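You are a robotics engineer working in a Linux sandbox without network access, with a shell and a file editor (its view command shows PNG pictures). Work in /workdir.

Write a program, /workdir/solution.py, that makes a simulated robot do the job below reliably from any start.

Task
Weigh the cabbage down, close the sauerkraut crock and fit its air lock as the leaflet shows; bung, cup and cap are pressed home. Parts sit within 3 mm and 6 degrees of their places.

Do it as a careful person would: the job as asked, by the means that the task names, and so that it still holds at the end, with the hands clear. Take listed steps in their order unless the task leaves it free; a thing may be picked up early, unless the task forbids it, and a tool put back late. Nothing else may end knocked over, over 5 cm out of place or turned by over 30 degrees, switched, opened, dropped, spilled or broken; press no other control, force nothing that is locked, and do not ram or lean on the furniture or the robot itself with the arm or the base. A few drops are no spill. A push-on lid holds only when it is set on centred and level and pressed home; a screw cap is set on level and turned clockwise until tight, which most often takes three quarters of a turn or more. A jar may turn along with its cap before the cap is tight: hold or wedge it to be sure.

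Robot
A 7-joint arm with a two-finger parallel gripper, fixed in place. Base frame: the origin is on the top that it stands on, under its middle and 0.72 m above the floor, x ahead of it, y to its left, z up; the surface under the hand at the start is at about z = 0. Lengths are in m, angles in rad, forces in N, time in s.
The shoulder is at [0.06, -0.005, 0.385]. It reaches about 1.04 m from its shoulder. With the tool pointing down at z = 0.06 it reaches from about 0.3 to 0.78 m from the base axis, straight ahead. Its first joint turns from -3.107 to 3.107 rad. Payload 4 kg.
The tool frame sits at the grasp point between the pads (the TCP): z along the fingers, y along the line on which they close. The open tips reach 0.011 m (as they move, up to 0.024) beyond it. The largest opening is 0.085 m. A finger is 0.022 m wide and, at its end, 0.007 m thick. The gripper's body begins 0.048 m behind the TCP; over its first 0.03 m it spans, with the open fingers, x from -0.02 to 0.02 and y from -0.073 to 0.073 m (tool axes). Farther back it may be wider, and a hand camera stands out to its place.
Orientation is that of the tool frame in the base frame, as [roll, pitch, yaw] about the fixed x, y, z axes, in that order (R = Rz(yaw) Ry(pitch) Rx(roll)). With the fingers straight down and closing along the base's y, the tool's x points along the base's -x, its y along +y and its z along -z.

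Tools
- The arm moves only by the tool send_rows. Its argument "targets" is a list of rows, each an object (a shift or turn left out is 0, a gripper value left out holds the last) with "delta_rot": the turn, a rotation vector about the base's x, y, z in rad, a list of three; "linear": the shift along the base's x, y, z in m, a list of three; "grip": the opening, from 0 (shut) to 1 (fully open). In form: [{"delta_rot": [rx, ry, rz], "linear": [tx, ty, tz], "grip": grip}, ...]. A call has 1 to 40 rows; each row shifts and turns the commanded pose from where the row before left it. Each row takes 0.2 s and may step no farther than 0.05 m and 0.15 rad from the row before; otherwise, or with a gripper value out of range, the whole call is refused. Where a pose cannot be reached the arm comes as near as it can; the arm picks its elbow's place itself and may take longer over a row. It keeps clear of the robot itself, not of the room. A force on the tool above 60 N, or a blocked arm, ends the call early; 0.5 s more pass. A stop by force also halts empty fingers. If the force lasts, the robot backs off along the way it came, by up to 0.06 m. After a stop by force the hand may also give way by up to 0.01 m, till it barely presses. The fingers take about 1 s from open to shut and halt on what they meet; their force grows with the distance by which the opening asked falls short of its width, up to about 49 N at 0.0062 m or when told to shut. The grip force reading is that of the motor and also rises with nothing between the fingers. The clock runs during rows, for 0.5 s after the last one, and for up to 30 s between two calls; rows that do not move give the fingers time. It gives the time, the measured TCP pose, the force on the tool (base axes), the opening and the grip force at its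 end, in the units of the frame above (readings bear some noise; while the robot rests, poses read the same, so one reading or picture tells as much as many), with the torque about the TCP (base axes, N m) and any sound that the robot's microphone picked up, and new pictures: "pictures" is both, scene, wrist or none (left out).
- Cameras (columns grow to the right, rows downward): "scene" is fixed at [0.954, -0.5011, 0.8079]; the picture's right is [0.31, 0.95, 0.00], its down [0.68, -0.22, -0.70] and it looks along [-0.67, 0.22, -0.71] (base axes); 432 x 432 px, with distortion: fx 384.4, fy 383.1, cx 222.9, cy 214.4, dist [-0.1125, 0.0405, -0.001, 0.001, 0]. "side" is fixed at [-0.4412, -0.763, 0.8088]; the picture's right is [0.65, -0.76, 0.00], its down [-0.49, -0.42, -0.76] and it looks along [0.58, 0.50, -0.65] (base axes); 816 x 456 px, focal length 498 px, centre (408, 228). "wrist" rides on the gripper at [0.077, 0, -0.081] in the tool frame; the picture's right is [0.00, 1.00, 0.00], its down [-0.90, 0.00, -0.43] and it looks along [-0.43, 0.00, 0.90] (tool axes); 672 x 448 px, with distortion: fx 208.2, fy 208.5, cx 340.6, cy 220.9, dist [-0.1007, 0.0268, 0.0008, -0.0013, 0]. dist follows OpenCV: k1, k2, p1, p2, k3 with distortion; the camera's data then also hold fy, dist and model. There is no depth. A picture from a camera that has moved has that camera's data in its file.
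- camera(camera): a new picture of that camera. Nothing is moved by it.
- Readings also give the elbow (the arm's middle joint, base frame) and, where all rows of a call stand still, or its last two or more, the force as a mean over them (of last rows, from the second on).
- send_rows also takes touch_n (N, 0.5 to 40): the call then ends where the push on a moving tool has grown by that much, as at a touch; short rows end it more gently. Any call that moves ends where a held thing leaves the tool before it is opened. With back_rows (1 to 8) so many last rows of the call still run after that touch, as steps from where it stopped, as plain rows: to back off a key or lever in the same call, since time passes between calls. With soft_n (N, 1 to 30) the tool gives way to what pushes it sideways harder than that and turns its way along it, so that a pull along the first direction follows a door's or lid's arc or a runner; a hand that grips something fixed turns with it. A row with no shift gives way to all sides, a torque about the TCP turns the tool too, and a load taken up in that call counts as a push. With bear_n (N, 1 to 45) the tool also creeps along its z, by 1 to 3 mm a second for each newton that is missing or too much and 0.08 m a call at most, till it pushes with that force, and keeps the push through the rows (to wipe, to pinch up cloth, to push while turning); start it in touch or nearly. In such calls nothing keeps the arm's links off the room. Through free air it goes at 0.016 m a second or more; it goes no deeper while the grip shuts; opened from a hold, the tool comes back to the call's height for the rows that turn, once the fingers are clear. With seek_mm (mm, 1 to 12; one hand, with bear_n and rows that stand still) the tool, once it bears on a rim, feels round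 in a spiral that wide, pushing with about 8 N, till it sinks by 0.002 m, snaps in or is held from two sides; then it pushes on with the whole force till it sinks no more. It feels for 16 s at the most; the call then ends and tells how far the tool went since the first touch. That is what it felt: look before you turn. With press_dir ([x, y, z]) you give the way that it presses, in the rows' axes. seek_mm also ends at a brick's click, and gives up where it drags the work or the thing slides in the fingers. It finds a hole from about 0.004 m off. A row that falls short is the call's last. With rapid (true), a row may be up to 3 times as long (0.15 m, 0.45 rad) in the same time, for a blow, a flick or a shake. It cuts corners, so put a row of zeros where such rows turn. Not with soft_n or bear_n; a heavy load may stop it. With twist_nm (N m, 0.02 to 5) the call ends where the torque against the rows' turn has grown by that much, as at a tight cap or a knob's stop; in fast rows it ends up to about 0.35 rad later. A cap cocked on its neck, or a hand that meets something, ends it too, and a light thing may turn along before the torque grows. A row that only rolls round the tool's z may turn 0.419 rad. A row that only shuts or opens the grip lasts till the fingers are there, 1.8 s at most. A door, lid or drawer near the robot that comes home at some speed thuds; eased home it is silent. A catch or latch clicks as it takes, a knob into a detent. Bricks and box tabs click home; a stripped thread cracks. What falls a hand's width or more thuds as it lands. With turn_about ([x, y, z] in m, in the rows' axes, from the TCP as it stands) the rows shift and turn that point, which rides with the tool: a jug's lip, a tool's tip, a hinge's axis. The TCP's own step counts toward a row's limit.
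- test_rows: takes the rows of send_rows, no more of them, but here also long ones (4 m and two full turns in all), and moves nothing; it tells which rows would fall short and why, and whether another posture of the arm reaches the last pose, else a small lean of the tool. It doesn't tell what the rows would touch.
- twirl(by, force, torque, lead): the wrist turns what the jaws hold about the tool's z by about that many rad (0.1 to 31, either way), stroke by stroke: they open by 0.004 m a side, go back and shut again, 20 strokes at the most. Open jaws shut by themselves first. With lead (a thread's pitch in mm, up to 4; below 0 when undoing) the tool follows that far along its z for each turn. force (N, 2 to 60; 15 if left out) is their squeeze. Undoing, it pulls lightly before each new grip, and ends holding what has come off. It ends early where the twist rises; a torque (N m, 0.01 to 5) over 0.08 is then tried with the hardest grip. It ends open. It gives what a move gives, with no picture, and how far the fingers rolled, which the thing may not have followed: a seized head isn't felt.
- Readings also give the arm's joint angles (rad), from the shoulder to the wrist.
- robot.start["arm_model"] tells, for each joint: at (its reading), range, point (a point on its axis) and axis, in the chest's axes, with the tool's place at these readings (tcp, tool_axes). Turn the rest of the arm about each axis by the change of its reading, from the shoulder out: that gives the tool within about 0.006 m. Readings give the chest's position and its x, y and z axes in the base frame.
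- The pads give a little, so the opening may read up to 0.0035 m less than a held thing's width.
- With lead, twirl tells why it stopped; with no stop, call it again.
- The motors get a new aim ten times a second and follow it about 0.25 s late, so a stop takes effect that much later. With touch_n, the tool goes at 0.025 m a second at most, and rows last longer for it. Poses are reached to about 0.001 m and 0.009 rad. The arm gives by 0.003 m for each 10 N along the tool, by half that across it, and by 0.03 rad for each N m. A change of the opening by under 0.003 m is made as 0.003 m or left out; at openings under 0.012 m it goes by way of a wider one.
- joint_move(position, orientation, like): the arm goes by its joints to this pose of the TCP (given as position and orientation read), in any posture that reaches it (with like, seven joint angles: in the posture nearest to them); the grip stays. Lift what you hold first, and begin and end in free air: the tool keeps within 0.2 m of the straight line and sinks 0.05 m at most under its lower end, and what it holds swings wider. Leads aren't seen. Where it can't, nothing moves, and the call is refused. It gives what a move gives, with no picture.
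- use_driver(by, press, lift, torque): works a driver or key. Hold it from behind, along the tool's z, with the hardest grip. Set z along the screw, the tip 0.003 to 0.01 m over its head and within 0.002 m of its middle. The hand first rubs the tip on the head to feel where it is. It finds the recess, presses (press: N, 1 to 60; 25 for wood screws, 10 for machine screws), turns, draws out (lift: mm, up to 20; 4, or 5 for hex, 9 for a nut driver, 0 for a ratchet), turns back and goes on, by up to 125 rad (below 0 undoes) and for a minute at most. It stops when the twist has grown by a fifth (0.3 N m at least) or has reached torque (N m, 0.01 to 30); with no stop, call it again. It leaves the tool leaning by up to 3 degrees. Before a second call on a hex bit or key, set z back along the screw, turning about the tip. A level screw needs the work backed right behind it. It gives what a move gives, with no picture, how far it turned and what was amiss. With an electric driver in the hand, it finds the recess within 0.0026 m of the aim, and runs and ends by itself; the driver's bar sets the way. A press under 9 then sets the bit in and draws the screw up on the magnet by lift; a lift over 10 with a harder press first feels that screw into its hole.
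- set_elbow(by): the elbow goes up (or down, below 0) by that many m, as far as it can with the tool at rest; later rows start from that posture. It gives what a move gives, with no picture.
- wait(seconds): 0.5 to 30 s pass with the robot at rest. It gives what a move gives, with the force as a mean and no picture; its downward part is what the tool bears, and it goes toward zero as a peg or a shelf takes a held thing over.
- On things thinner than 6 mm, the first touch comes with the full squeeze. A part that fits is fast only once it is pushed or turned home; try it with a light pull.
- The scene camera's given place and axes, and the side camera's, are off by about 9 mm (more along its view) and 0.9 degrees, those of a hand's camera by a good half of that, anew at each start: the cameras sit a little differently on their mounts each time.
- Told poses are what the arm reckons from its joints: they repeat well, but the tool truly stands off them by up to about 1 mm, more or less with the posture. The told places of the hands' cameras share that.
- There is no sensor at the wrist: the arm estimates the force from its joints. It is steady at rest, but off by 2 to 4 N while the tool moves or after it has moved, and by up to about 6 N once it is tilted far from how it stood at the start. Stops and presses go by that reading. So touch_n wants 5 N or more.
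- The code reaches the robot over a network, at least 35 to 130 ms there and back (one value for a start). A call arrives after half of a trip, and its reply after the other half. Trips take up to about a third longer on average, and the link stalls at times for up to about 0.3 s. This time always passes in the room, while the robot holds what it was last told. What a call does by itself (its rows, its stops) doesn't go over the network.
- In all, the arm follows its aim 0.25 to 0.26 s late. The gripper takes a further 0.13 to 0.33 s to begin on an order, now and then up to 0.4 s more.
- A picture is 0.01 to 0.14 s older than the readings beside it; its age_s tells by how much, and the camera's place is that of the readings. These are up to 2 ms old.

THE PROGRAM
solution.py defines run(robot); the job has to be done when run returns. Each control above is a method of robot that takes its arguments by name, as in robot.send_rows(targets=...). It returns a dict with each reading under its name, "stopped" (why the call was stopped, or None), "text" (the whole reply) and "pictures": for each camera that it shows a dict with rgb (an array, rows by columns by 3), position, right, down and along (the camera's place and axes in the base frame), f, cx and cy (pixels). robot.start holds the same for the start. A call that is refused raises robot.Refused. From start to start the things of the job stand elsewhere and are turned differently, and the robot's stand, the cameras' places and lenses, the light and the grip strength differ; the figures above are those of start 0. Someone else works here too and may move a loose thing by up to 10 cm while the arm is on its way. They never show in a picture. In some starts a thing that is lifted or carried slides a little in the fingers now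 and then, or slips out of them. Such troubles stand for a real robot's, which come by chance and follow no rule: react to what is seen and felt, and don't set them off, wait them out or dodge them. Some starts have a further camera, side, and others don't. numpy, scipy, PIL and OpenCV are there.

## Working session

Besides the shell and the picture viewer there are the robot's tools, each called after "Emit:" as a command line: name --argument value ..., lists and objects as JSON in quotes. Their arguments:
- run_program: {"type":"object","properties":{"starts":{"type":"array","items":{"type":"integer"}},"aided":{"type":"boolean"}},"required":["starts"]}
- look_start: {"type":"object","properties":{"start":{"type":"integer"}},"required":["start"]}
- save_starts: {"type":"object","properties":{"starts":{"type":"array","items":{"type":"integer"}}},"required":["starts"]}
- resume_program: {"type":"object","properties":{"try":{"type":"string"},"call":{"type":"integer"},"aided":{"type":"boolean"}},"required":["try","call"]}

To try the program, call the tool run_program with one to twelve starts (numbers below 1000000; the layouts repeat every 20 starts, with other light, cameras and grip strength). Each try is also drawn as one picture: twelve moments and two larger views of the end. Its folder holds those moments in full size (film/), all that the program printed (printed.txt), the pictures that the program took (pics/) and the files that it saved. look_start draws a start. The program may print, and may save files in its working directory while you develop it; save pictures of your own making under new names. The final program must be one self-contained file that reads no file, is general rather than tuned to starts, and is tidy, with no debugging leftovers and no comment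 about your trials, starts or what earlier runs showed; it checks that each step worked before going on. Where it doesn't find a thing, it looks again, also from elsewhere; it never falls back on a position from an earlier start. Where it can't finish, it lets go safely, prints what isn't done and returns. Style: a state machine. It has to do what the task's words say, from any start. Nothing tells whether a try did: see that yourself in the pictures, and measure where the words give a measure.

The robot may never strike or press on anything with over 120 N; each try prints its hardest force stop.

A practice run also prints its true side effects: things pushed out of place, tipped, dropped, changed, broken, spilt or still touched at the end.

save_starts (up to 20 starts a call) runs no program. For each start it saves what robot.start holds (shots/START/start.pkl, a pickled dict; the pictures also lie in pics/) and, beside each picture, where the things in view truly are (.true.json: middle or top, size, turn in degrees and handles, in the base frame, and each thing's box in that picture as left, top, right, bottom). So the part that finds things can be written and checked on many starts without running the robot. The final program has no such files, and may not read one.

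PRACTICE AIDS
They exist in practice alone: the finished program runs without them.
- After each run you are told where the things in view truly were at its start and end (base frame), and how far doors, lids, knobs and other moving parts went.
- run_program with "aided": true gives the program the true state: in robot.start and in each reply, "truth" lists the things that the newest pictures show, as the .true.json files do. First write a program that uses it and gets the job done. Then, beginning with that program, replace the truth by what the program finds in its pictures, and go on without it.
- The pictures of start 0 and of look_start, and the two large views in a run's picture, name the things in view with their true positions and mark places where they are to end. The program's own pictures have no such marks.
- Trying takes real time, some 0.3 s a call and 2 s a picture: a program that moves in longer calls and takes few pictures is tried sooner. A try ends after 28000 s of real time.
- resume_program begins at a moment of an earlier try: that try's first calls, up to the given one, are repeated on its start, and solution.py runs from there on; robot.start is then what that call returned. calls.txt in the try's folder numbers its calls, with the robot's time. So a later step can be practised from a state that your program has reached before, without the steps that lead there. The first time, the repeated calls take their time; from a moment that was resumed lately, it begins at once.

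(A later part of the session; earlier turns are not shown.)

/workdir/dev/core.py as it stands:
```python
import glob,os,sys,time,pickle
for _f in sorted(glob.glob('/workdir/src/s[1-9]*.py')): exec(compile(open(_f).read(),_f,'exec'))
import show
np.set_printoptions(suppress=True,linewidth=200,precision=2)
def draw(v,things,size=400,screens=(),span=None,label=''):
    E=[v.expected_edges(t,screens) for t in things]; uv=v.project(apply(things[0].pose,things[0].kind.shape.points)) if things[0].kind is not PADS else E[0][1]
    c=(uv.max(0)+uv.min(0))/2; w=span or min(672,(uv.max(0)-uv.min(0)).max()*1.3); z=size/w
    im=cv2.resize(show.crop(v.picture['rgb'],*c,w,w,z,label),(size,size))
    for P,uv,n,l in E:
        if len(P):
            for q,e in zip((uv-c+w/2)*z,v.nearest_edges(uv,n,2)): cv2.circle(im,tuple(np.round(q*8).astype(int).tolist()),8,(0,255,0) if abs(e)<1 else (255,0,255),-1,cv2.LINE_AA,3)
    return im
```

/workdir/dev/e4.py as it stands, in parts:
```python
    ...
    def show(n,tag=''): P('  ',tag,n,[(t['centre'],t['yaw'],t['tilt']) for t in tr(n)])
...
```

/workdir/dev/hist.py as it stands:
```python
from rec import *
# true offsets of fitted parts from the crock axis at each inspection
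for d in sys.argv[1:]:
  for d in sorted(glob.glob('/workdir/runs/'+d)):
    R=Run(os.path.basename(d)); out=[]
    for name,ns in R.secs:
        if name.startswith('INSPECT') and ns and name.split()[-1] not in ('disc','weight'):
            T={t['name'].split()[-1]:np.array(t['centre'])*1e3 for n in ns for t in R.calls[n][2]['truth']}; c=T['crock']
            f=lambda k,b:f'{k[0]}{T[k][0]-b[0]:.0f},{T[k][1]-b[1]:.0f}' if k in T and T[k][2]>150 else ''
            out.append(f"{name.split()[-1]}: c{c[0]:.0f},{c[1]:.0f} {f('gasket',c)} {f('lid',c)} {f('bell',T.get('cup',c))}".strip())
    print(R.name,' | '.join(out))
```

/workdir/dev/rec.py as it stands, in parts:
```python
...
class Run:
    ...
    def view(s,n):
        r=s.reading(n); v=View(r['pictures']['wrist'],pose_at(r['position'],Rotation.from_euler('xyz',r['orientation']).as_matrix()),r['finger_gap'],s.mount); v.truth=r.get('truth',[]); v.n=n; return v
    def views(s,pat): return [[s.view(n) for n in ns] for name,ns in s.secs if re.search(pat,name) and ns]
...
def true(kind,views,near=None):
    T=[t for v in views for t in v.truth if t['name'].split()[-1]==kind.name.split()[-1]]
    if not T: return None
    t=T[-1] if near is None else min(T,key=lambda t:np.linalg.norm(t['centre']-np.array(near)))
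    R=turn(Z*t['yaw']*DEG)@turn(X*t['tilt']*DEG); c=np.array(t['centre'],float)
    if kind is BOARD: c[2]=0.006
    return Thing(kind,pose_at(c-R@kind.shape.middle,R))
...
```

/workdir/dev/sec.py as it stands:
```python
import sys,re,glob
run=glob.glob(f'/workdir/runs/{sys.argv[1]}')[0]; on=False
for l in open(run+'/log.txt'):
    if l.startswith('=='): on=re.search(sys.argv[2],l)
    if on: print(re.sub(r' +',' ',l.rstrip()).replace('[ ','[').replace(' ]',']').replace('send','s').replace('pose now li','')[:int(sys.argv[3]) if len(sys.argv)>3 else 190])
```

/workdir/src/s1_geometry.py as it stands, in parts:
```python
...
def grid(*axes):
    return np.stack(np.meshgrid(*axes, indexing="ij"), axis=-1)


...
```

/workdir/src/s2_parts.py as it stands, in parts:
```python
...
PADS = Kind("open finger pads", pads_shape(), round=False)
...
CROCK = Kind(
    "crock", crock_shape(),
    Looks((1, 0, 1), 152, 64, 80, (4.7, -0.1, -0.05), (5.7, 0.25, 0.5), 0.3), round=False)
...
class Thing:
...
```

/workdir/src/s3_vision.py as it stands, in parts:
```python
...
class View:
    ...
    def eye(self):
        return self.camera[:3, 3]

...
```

```bash
cd /workdir; python3 dev/sec.py 011_start15 '(CARRY|INSERT|RECOVER|LOCATE).*(gasket)' 180 | grep -v pictures | head -32; echo; python3 dev/sec.py 011_start23 '(CARRY|INSERT|RECOVER|INSPECT|GRASP).*(gasket)' 180 | grep -vE "pictures|grip': 85" | head -64; cd dev; python3 hist.py 011_start23; grep '^  base' ../runs/011_start23/log.txt | tail -1
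```

```text
== LOCATE gasket
 #88 t202 s13 [190.8 59.6 -147.4] -> [331.8 -173.1 87.1] F[0.5 -0.9 1.1] g84.7/0 q[-0.6 0.7 -0.1 2.3 0.2 0.2 -1.8]
 #90 t208 s21 [0.3 0.2 0.2] -> [332.2 -173.2 87.9] F[-0.8 0.2 1.3] g84.7/0
 located gasket [331.4 -172.3 16.7] T0.0 y0.0 s0.87 e1942 ERR [0.4 -0.3 -0.3] T0 y-93.0
 -> GRASP cpu 0.3
== CARRY gasket
 #99 t227 s3 [0. 0. 60.4] -> [393.8 -187.7 97.4] F[0. -0.5 -2.2] g7.7/45 q[-0.2 0.7 0.4 2.1 -0.7 0.4 -0.7]
 #100 t230 s13 [-196.9 -11. 115.7] -> [197.4 -199.3 212.9] F[1.2 1.1 -1.9] g7.7/45 q[-0.5 0.2 0.5 2.4 -0.2 0.5 0.2]
 inhand gasket [141.7 -233. 177.3] T0.6 y-59.1 s0.47 e239 ERR [-0.3 -2. -5.7] T4 y-48.0 | moved [-0. -0.1 15.3] [0. -0.6 0.] | plan [-0.4 -2. 9.6] T4 y-48.0
 #102 t232 s1 [-0.8 0.9 15.5] -> [195.9 -198.6 228.7] F[-0.6 1.1 -1.1] g7.7/45
 -> INSERT cpu 0.3
== INSERT gasket
 #103 t233 s4 [0.7 0.3 -16.3] {'touch_n': 8} -> [196.4 -198.3 211.6] F[-0.2 -1.3 -0.5] g7.7/45
 #104 t234 s1 [0.2 -0. -4.2] {'touch_n': 8} -> [196.9 -198.4 207.5] F[-0.7 0. -0.4] g7.7/45
 #105 t236 s6 [-0.3 0.1 -11.1] {'touch_n': 8} -> [197. -198.7 196.] F[0.7 0. 1.5] g7.7/45
!! insert: the gasket did not meet its seat
 -> RECOVER cpu 0.0
== RECOVER gasket
 #106 t237 s2 [0. 0. 32.6] -> [196.7 -198.5 229.8] F[0.8 0.2 -1.2] g7.7/45
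 -> CARRY cpu 0.1
== CARRY gasket
 #107 t240 s14 [199.4 -128.2 -117.3] -> [396.9 -326.3 144.2] F[0.5 -0.7 0.] g0.0/36 q[-0.5 0.7 0.4 1.8 -0.4 0.7 0.1] row 14: the held thing left the tool; the commanded pose is now
 #108 t241 wait0 [0. 0. 0.] {'seconds': 0.5} -> [396.9 -326.3 144.1] F[0.4 -0.4 -0.5] g0.0/36
!! carry: the gasket slipped out of the fingers
 -> RECOVER cpu 0.0
== RECOVER gasket
 #109 t244 s3 [0. 0. 0.] {'grip': 85.0} -> [396.9 -326.3 144.1] F[0.4 -0.4 -0.5] g84.7/0
 -> LOCATE cpu 0.0
== LOCATE gasket
 #110 t246 s10 [-56.1 -33.3 -38.3] -> [341. -359.2 105.7] F[-0.4 1.4 0.5] g84.7/0 q[-0.8 0.8 0.2 1.8 -0.3 0.6 0.8]
 #112 t252 s21 [-0.2 -0.5 0.] -> [341.4 -359.5 105.5] F[-1.5 -0.6 0.] g84.7/0
 -> LOCATE cpu 0.3

== GRASP gasket
 #94 t213 s3 [0. 0. 0.] {'grip': 22.0} -> [379.6 -219.7 88.6] F[-0.9 -0.1 0.3] g21.8/0
 #95 t214 s1 [0. 0. 22.] -> [379.9 -219.3 111.5] F[-1.1 1.2 -0.9] g21.8/0
 #96 t218 join0 [0. 0. 0.] -> [379.2 -219.6 110.2] F[-0.5 1.5 -0.5] g21.8/0 q[-0.6 0.7 -0. 2.1 0. 0.4 -1.6]
 #97 t221 s15 [43.8 42.7 -14.7] -> [423.5 -177. 96.] F[-1. 2.2 0.6] g21.8/0
 #98 t224 s13 [-0.5 0.1 -57.6] {'touch_n': 8} -> [423.6 -176.9 38.8] F[-0.9 1.1 -0.1] g21.8/0 q[-0.6 0.9 -0.2 2. 0.6 0.3 -0.9]
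 #99 t225 s1 [-0.4 -0. -0.3] -> [423.1 -176.9 38.5] F[-0.5 1.8 -0.5] g21.8/0
 #101 t228 s3 [0. 0. 0.] {'grip': 0.0} -> [423.2 -176.6 38.4] F[0.4 2.5 0.9] g9.9/52
 plan cost 0.00 final True hold 0 lean at goal 0
 -> CARRY cpu 0.2
== CARRY gasket
 #102 t229 s3 [0. 0. 59.7] -> [423. -176.5 98.3] F[0.7 1.4 -0.8] g9.9/52 q[-0.7 0.8 -0.3 2. 0.5 0.4 -0.8]
 #103 t232 s13 [-218.4 4.8 116.4] -> [205.1 -171.8 214.2] F[1.2 1.5 -0.2] g9.9/52 q[-1.3 0.2 -0.5 2.5 0.2 0.5 -0.2]
 inhand gasket [158.9 -217.9 193.8] T0.1 y-45.2 s0.64 e561 ERR [-0.1 -0.9 0.8] T0 y-68.0 | moved [0. 0. 0.] [0. 0. 0.] | plan [-0.1 -0.9 0.8] T0 y-68.0
 -> INSERT cpu 0.2
== INSERT gasket
 #105 t235 s4 [-0.5 0.1 -15.5] {'touch_n': 8} -> [204.5 -171.5 198.9] F[0. 1.6 0.9] g9.9/51
 #106 t237 s7 [0.2 -0.1 -12.9] {'touch_n': 8} -> [204.7 -172. 191.6] F[-0.7 1.9 1.] g9.9/52 row 6: TOUCH pos {'stopped in row 6': 'the force on the tool changed by as much as was a
 #107 t238 s3 [0. 0. 0.] {'grip': 23.9} -> [204.7 -172. 191.6] F[-0.4 1.9 0.5] g23.5/0
 #108 t240 s2 [0. 0. 28.1] -> [204.3 -171.7 220.] F[-1.6 1.2 -0.6] g23.5/0
 -> INSPECT cpu 0.1
== INSPECT gasket
 #110 t244 s10 [-45.8 -46.1 15.3] -> [158.1 -218.2 234.6] F[-1.5 1.3 -0.3] g85.3/0
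 #112 t250 s21 [0.2 0.7 0.3] -> [158.6 -218.3 234.6] F[-1.3 1.5 -0.3] g85.3/0
!! inspect: the gasket is off its place
 inspected gasket [157.9 -217.1 169.6] T2.0 y-45.2 s0.67 e1230 ERR [-0.1 -0.1 2.6] T0 y-68.0
 base crock [157.9 -217.7 90.8] T0.0 y179.7 s0.51 e1646 ERR [-0.1 -0.7 0.8] T0 y0.0 |
 -> GRASP cpu 0.3
== GRASP gasket
 #114 t253 s3 [0. 0. 0.] {'grip': 22.0} -> [158.5 -218.3 234.5] F[-1.4 1.5 -0.2] g21.8/0
 #115 t260 s27 [45. -44.4 -13.4] -> [204.4 -261.7 221.5] F[-1.8 0.6 0.9] g21.8/0
 #116 t262 s7 [-0.9 -1. -29.] {'touch_n': 8} -> [204.2 -262.5 192.8] F[-0.8 1.4 -0.8] g21.8/0
 #117 t262 s1 [-0.5 -0.1 -0.2] -> [203.2 -262.9 192.9] F[-1. 1.8 -0.4] g21.8/0
 #119 t265 s3 [0. 0. 0.] {'grip': 0.0} -> [203.2 -262.9 192.8] F[-1.1 1.9 -0.5] g9.9/51
 plan cost 3.25 final True hold 0 lean at goal 0
 -> CARRY cpu 0.2
== CARRY gasket
 #120 t266 s2 [0. 0. 27.8] -> [203.2 -262.3 220.8] F[-2.4 1.6 -1.2] g9.9/53
 #121 t272 s23 [-110.5 45.3 -5.5] -> [93.5 -216.7 214.9] F[0.7 1.7 -1.4] g9.9/52 q[-1.7 0.2 -0.3 2.5 0.1 0.5 -0.3]
 inhand gasket [158.8 -216. 186.5] T3.1 y89.8 s0.59 e470 ERR [0.8 0. -5.5] T2 y158.0 | moved [-1.2 -0. 7.7] [-0. 3.3 0.] | plan [0.8 -1.2 2.1] T2 y158.0
 #123 t274 s1 [-0.8 -3.2 7.9] -> [92.7 -220.5 223.1] F[0.5 1.4 0.1] g9.9/52
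 -> INSERT cpu 0.3
== INSERT gasket
 #124 t275 s4 [0. 0.5 -16.4] {'touch_n': 8} -> [93. -220.2 206.2] F[-0.2 1.6 0.6] g9.9/52
 #125 t276 s2 [-0.3 0.2 -4.5] {'touch_n': 8} -> [92.1 -219.5 202.4] F[-1. -1. 0.7] g9.9/52
 #126 t277 s1 [0.4 -0.3 -0.5] -> [92.5 -220.3 201.2] F[-0.4 0.4 0.6] g9.9/52
 #127 t279 s6 [0.2 0.3 -10.5] {'touch_n': 8} -> [92.8 -219.5 193.4] F[-0.9 2.1 6.9] g9.9/52
!! insert: the gasket did not meet its seat
 -> RECOVER cpu 0.0
== RECOVER gasket
 #128 t279 s1 [0. 0. 1.4] -> [92.8 -219.6 193.5] F[-1. 1.6 4.9] g9.9/52
 #129 t280 s2 [0. 0. 29.9] -> [93.3 -219.1 222.7] F[-0.6 1.9 -1.3] g9.9/52
 -> CARRY cpu 0.1
== CARRY gasket
 #130 t284 s15 [262.4 -88.8 -117.2] -> [355.5 -308. 105.9] F[-0.9 2.4 -1.4] g9.9/52 q[-1.1 0.8 -0.4 1.9 0.5 0.6 -0.4]
 inhand gasket [399.9 -260.3 77.2] T0.3 y134.9 s0.63 e536 ERR [-0.1 0.7 -4.8] T3 y-157.0 | moved [0. 0. 0.] [0. 0. 0.] | plan [-0.1 0.7 -4.8] T3 y-157.0
 -> SET_DOWN cpu 0.3
== GRASP gasket
 #146 t319 s3 [0. 0. 0.] {'grip': 22.0} -> [399.8 -260.4 86.] F[-1. 0.6 0.7] g22.4/0
 #147 t320 s1 [0. 0. 24.6] -> [399.5 -259.5 111.] F[-0.4 1.4 0.1] g22.4/0
 #148 t324 join0 [0. 0. 0.] -> [399.4 -260.3 110.7] F[-1.6 1.2 1.] g22.4/0 q[-0.7 0.7 -0. 1.9 0. 0.5 0.5]
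 #149 t326 s10 [46.7 47. -15.2] -> [446.9 -213.7 95.3] F[-1.2 -0.1 -0.8] g22.4/0
 #150 t330 s13 [-0.8 0.4 -56.8] {'touch_n': 8} -> [445. -213.9 37.7] F[-0.1 1.7 0.3] g22.4/0 q[-0.4 0.9 0.1 1.9 -0.3 0.4 -0.]
 #151 t331 s1 [0.8 0.4 0.6] -> [446.2 -213.3 39.1] F[-1. 3.2 -1.] g22.4/0
011_start23 gasket: c158,-217 g0,0 | gasket: c158,-217 g1,0 | lid: c159,-217 g0,0 l-1,0 | bung: c159,-217 g0,0 l-1,0 | bung: c159,-217 g-2,1 l-3,1 | cup: c159,-218 g-2,1 l-3,1 | bell: c159,-218 g-2,1 l-3,1 b1,0 | cap: c159,-218 g-1,2 l-1,3 b1,0 | cap: c159,-218 g-1,2 l-2,1 b2,0
  base crock [ 156.9 -216.6   90.8] T0.0 y178.9 s0.51 e1646 ERR [-2.1  1.4  0.8] T0 y0.0 | lid [ 158.2 -217.3  189.8] T0.0 y179.8 s0.00 e0 ERR [ 1.2 -0.3  2.8] T0 y88.0
```

```bash
cd /workdir; grep -h -E '^ (mount|survey crock)' runs/01[01]_*/log.txt | sed 's/  */ /g' | paste - - | cut -c1-150; cd dev; python3 - <<'E'
from rec import *
L=[]
R=Run('011_start15'); v=R.view(101); L.append(cv2.resize(v.picture['rgb'][:,112:560,::-1],(400,400)))
R=Run('011_start23'); v=R.view(122); L.append(cv2.resize(v.picture['rgb'][:,112:560,::-1],(400,400)))
V=R.views('SURVEY')[0]; c=true(CROCK,V)
L+=[draw(V[5],[c]),draw(V[0],[Thing(PADS,np.eye(4))]),draw(V[2],[Thing(PADS,np.eye(4))]),draw(V[5],[Thing(PADS,np.eye(4))])]
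show.grid(L,3)
E
```

```text
 mount [-1.6 3.3 2.8] [ -6.8 1.9 -10.1]	 survey crock [ 167.4 -219.7 89.5] T0.0 y-0.5 s0.86 e5275 ERR [ 0.4 0.3 -0.5] T0 y-1.0
 mount [ -0.3 2.5 -11.1] [-3.3 0.4 3.7]	 survey crock [ 136.2 -226.3 89.2] T0.0 y-0.2 s0.83 e4399 ERR [-0.8 -0.3 -0.8] T0 y1.0
 mount [ 1.2 -0.8 -0.8] [-5.8 6.5 -1.3]	 survey crock [ 149.5 -236.1 89.4] T0.0 y0.7 s0.83 e4831 ERR [ 0.5 -0.1 -0.6] T0 y1.0
 mount [2.1 0.2 2.5] [-5.5 7.4 -2.2]	 survey crock [ 154.9 -213.2 89.3] T0.0 y0.7 s0.82 e4746 ERR [-0.1 -0.2 -0.7] T0 y0.0
 mount [-2.2 5.4 1.8] [-7.8 4.2 3.7]	 survey crock [ 176.1 -225.9 90. ] T0.0 y0.4 s0.78 e4493 ERR [ 1.1 0.1 -0. ] T0 y1.0
 mount [-1.8 0.5 -6.7] [-1.4 -5. -1.1]	 survey crock [ 141.1 -232.5 89.4] T0.0 y-179.5 s0.86 e4848 ERR [ 0.1 -0.5 -0.6] T0 y1.0
 mount [ 3.3 -3.5 -3.8] [-6.2 -0.8 -0.7]	 survey crock [ 141.2 -217. 89. ] T0.0 y-0.7 s0.84 e4806 ERR [ 0.2 1. -1. ] T0 y-1.0
 mount [-1.1 -1.3 5.2] [-0.6 4.2 7.8]	 survey crock [ 144.4 -225.4 89.6] T0.0 y1.6 s0.86 e5288 ERR [ 0.4 -0.4 -0.4] T0 y1.0
 mount [ 0.2 4.9 -3.9] [-2.7 7.7 -3.1]	 survey crock [ 149.3 -236.1 89.4] T0.0 y-179.2 s0.87 e5064 ERR [ 0.3 -0.1 -0.6] T0 y1.0
 mount [-4.9 2.9 -3.5] [3.4 3.2 0.6]	 survey crock [ 157.9 -218.5 90.8] T0.0 y179.9 s0.51 e1646 ERR [-0.1 -1.5 0.8] T0 y0.0
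 mount [-2.2 0.7 -1. ] [-7.6 3.4 4.7]	 survey crock [ 149. -235. 89.6] T0.0 y0.7 s0.82 e4680 ERR [-0. 1. -0.4] T0 y1.0
 mount [-0.6 3.4 6.2] [-7.8 1. 3.3]	 survey crock [ 154.6 -223.1 89.2] T0.0 y-180.0 s0.80 e4831 ERR [-0.4 0.9 -0.8] T0 y0.0
```

View /workdir/v/a.png

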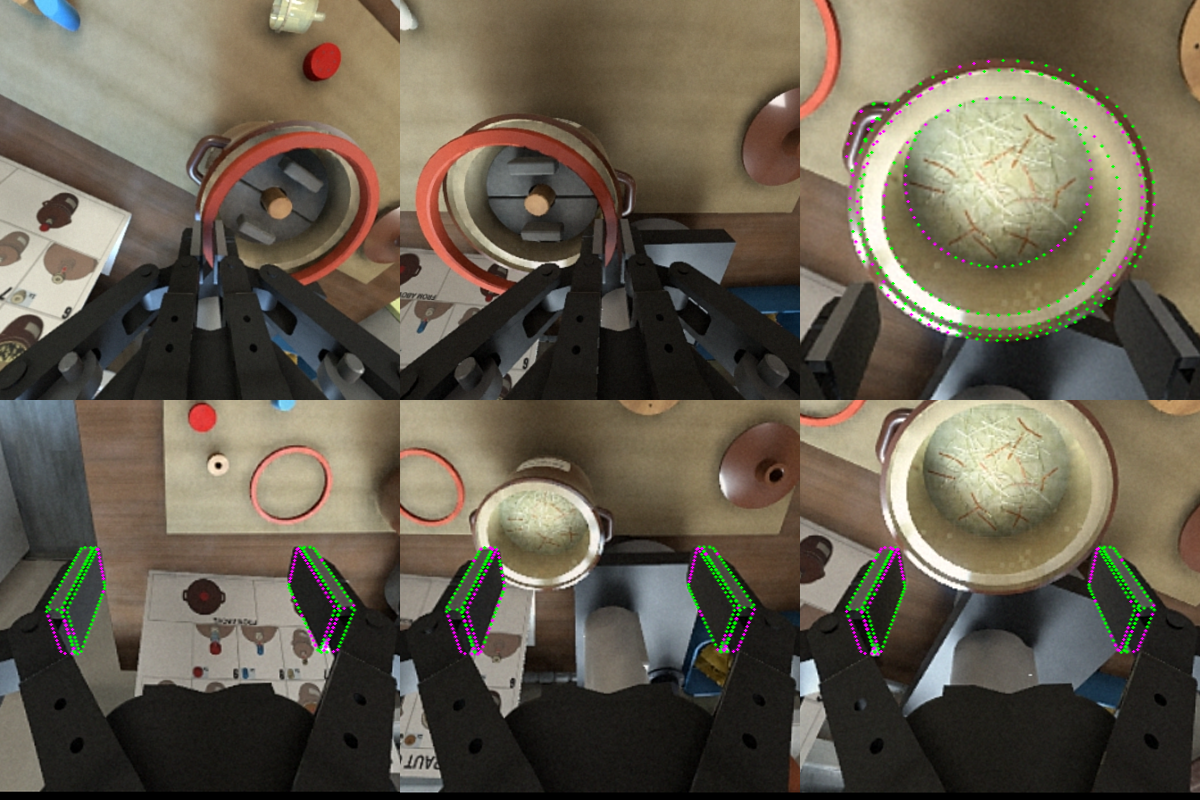

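```bash
cd /workdir && ls && ls runs | tail -30 && wc -l src/*.py && cat mk.sh && cat src/s0_head.py src/s1*.py
```

```text
dev
mk.sh
pics
runs
shots
solution.py
src
src_ctx2
start0
v
004_start27
004_start31
004_start37
005_start6
006_start3
007_start0
007_start1
007_start2
007_start4
007_start7
007_start9
008_start1
008_start11
008_start17
008_start19
009_start10
009_start2
009_start5
010_start12
010_start13
010_start2
010_start8
011_start14
011_start15
011_start16
011_start18
011_start22
011_start23
011_start42
011_start6
    6 src/s0_head.py
  228 src/s1_geometry.py
  158 src/s2_parts.py
  370 src/s3_vision.py
  326 src/s4_arm.py
  159 src/s5_plan.py
  447 src/s6_job.py
 1694 total
#!/bin/sh
cd /workdir
if [ "$1" = final ]; then cat src/s[0-9]*.py > solution.py; else cat src/s[0-9]*.py dev/wrap.py $1 > solution.py; fi
python3 -c "import ast;ast.parse(open('solution.py').read())" && wc -l solution.py
"""Closes a sauerkraut crock and fits its air lock, part by part in the leaflet's order.

Each part is found by fitting its shape to the wrist camera's pictures, turned over on the
board if need be, lowered into its seat by touch, pressed home if it is a push fit, and
inspected before the next one is begun.
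"""
import itertools
from dataclasses import dataclass
from enum import Enum, auto
from functools import cache, cached_property

import cv2
import numpy as np
from numpy.linalg import inv as inverse
from scipy import ndimage
from scipy.spatial.transform import Rotation

MM = 1e-3
DEG = np.pi / 180
X, Y, Z = np.eye(3)


# --------------------------------------------------------------------------
# Poses (4 x 4 matrices)
# --------------------------------------------------------------------------

def unit(vectors):
    return vectors / np.maximum(np.linalg.norm(vectors, axis=-1, keepdims=True), 1e-12)


def heading(angle):
    return np.array([np.cos(angle), np.sin(angle), 0.0])


def bearing(vector):
    return np.arctan2(vector[1], vector[0])


def level(vector):
    return vector * np.array([1, 1, 0])


def sideways(first, second):
    return np.linalg.norm(level(first - second))


def turn(vector):
    return cv2.Rodrigues(np.asarray(vector, float))[0]


def turn_between(start, end):
    """The rotation vector, in base axes, from one pose to another."""
    return Rotation.from_matrix(end[:3, :3] @ start[:3, :3].T).as_rotvec()


def pose_at(position=(0, 0, 0), axes=np.eye(3)):
    pose = np.eye(4)
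    pose[:3, :3], pose[:3, 3] = axes, position
    return pose


def apply(pose, points):
    return points @ pose[:3, :3].T + pose[:3, 3]


def shifted(pose, shift):
    return pose_at(pose[:3, 3] + shift, pose[:3, :3])


def turned(pose, vector, pivot):
    axes = turn(vector)
    return pose_at(pivot - axes @ pivot, axes) @ pose


def blend(start, end, share):
    return pose_at(start[:3, 3] + share * (end[:3, 3] - start[:3, 3]),
                   turn(share * turn_between(start, end)) @ start[:3, :3])


def tilt(pose):
    return np.arccos(np.clip(pose[2, 2], -1, 1))


def pointing_down(position, yaw):
    """A tool pose with the fingers down and the camera on the side of yaw."""
    return pose_at(position, np.column_stack([heading(yaw), heading(yaw - np.pi / 2), -Z]))


def grid(*axes):
    return np.stack(np.meshgrid(*axes, indexing="ij"), axis=-1)


def around(span, step):
    count = round(span / step)
    return np.arange(-count, count + 1) * step


def spaced(start, end, step):
    """Evenly spaced points between two points, the ends left out."""
    start, end = np.asarray(start, float), np.asarray(end, float)
    count = max(1, round(np.linalg.norm(end - start) / step))
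    return start + (np.arange(count)[:, None] + 0.5) / count * (end - start)


# --------------------------------------------------------------------------
# Shapes
# --------------------------------------------------------------------------

class Outline:
    """A closed anticlockwise polygon, given in mm."""

    CELL = 0.25 * MM

    def __init__(self, corners):
        self.corners = np.array(corners, float) * MM
        self.sides = list(zip(self.corners, np.roll(self.corners, -1, axis=0)))
        along = unit(np.roll(self.corners, -1, axis=0) - self.corners)
        self.sharp = self.corners[(along * np.roll(along, 1, axis=0)).sum(1) < np.cos(40 * DEG)]
        self.origin = self.corners.min(0) - 2 * self.CELL
        cells = np.round((self.corners - self.origin) / self.CELL).astype(np.int32)
        filled = cv2.fillPoly(np.zeros(cells.max(0)[::-1] + 3, np.uint8), [cells], 1)
        self.filled = cv2.erode(filled, np.ones((3, 3), np.uint8)) > 0

    def contains(self, first, second):
        rows, columns = self.filled.shape
        column = np.clip((first - self.origin[0]) / self.CELL + 0.5, 0, columns - 1).astype(int)
        row = np.clip((second - self.origin[1]) / self.CELL + 0.5, 0, rows - 1).astype(int)
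        return self.filled[row, column]


class Lathe:
    """A solid of revolution about z, from its (radius, height) outline in mm."""

    def __init__(self, corners):
        self.outline = Outline(corners)

    def contains(self, points):
        return self.outline.contains(np.hypot(points[..., 0], points[..., 1]), points[..., 2])

    def creases(self, step):
        for radius, height in self.outline.sharp:
            if radius > 0:
                angles = np.linspace(0, 2 * np.pi, max(8, round(2 * np.pi * radius / step)), endpoint=False)
                outward = np.column_stack([np.cos(angles), np.sin(angles), 0 * angles])
                yield radius * outward + height * Z, np.cross(Z, outward)

    def contours(self, eye, step):
        for (r0, z0), (r1, z1) in self.outline.sides:
            if z1 - z0 < step:
                continue
            cosine = (r0 + (eye[2] - z0) * (r1 - r0) / (z1 - z0)) / max(np.hypot(*eye[:2]), 1e-9)
            if abs(cosine) < 1:
                for side in (-1, 1):
                    outward = heading(bearing(eye) + side * np.arccos(cosine))
                    yield line(r0 * outward + z0 * Z, r1 * outward + z1 * Z, step)


class Prism:
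    """An (x, y) outline drawn out between two heights, all in mm."""

    def __init__(self, corners, bottom, top):
        self.outline = Outline(corners)
        self.bottom, self.top = bottom * MM, top * MM

    def contains(self, points):
        between = (points[..., 2] > self.bottom + Outline.CELL) & (points[..., 2] < self.top - Outline.CELL)
        return between & self.outline.contains(points[..., 0], points[..., 1])

    def creases(self, step):
        for (start, end), height in itertools.product(self.outline.sides, (self.bottom, self.top)):
            yield line([*start, height], [*end, height], step)
        for corner in self.outline.sharp:
            yield line([*corner, self.bottom], [*corner, self.top], step)

    def contours(self, eye, step):
        return ()


def line(start, end, step):
    points = spaced(start, end, step)
    return points, np.tile(unit(np.subtract(end, start)), (len(points), 1))


def box(x0, x1, y0, y1, z0, z1):
    return Prism([(x0, y0), (x1, y0), (x1, y1), (x0, y1)], z0, z1)


def arc(radius, cut, count):
    """The corners of the part of a circle that lies beyond y = cut."""
    first = np.arcsin(cut / radius)
    return [radius * heading(angle)[:2] for angle in np.linspace(first, np.pi - first, count)]


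class Shape:
    """A union of solids that knows which of its edges an eye can see."""

    def __init__(self, solids, step):
        self.solids, self.step = solids, step * MM
        creases = [crease for solid in solids for crease in solid.creases(self.step)]
        self.points, self.tangents = map(np.vstack, zip(*creases))
        low, high = self.points.min(0), self.points.max(0)
        self.middle, self.height = np.round((low + high) / 2, 4), high[2]
        self.radius = np.linalg.norm((self.points - self.middle)[:, :2], axis=1).max()
        self.reach = np.linalg.norm(self.points - self.middle, axis=1).max()

    @cached_property
    def skin(self):
        """Points all over the surface."""
        low, high = self.points.min(0), self.points.max(0)
        cells = grid(*(np.arange(low[i] + 0.5 * MM, high[i], 2 * MM) for i in range(3)))
        filled = np.any([solid.contains(cells) for solid in self.solids], axis=0)
        return np.vstack([self.points, cells[filled & ~ndimage.binary_erosion(filled)] + 1.5 * MM * Z])

    def hides(self, points, eye):
        """Whether the shape stands between each point and the eye (own frame)."""
        rays = unit(eye - points)
        nearest = ((self.middle - points) * rays).sum(1)
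        spare = self.reach ** 2 + nearest ** 2 - ((self.middle - points) ** 2).sum(1)
        half = np.sqrt(np.maximum(spare, 0))
        first, last = np.maximum(nearest - half, 0.8 * MM), nearest + half
        hidden = (spare > 0) & (last > first)
        lengths = first[hidden, None] + (last - first)[hidden, None] * np.linspace(0, 1, 56) ** 1.4
        samples = points[hidden, None] + rays[hidden, None] * lengths[..., None]
        hidden[hidden] = np.any([solid.contains(samples).any(1) for solid in self.solids], axis=0)
        return hidden

    def edges(self, eye):
        """Points and tangents of the edges seen from the eye (own frame)."""
        contours = [contour for solid in self.solids for contour in solid.contours(eye, self.step)]
        points, tangents = map(np.vstack, zip((self.points, self.tangents), *contours))
        seen = ~self.hides(points, eye)
        return points[seen], tangents[seen]
```

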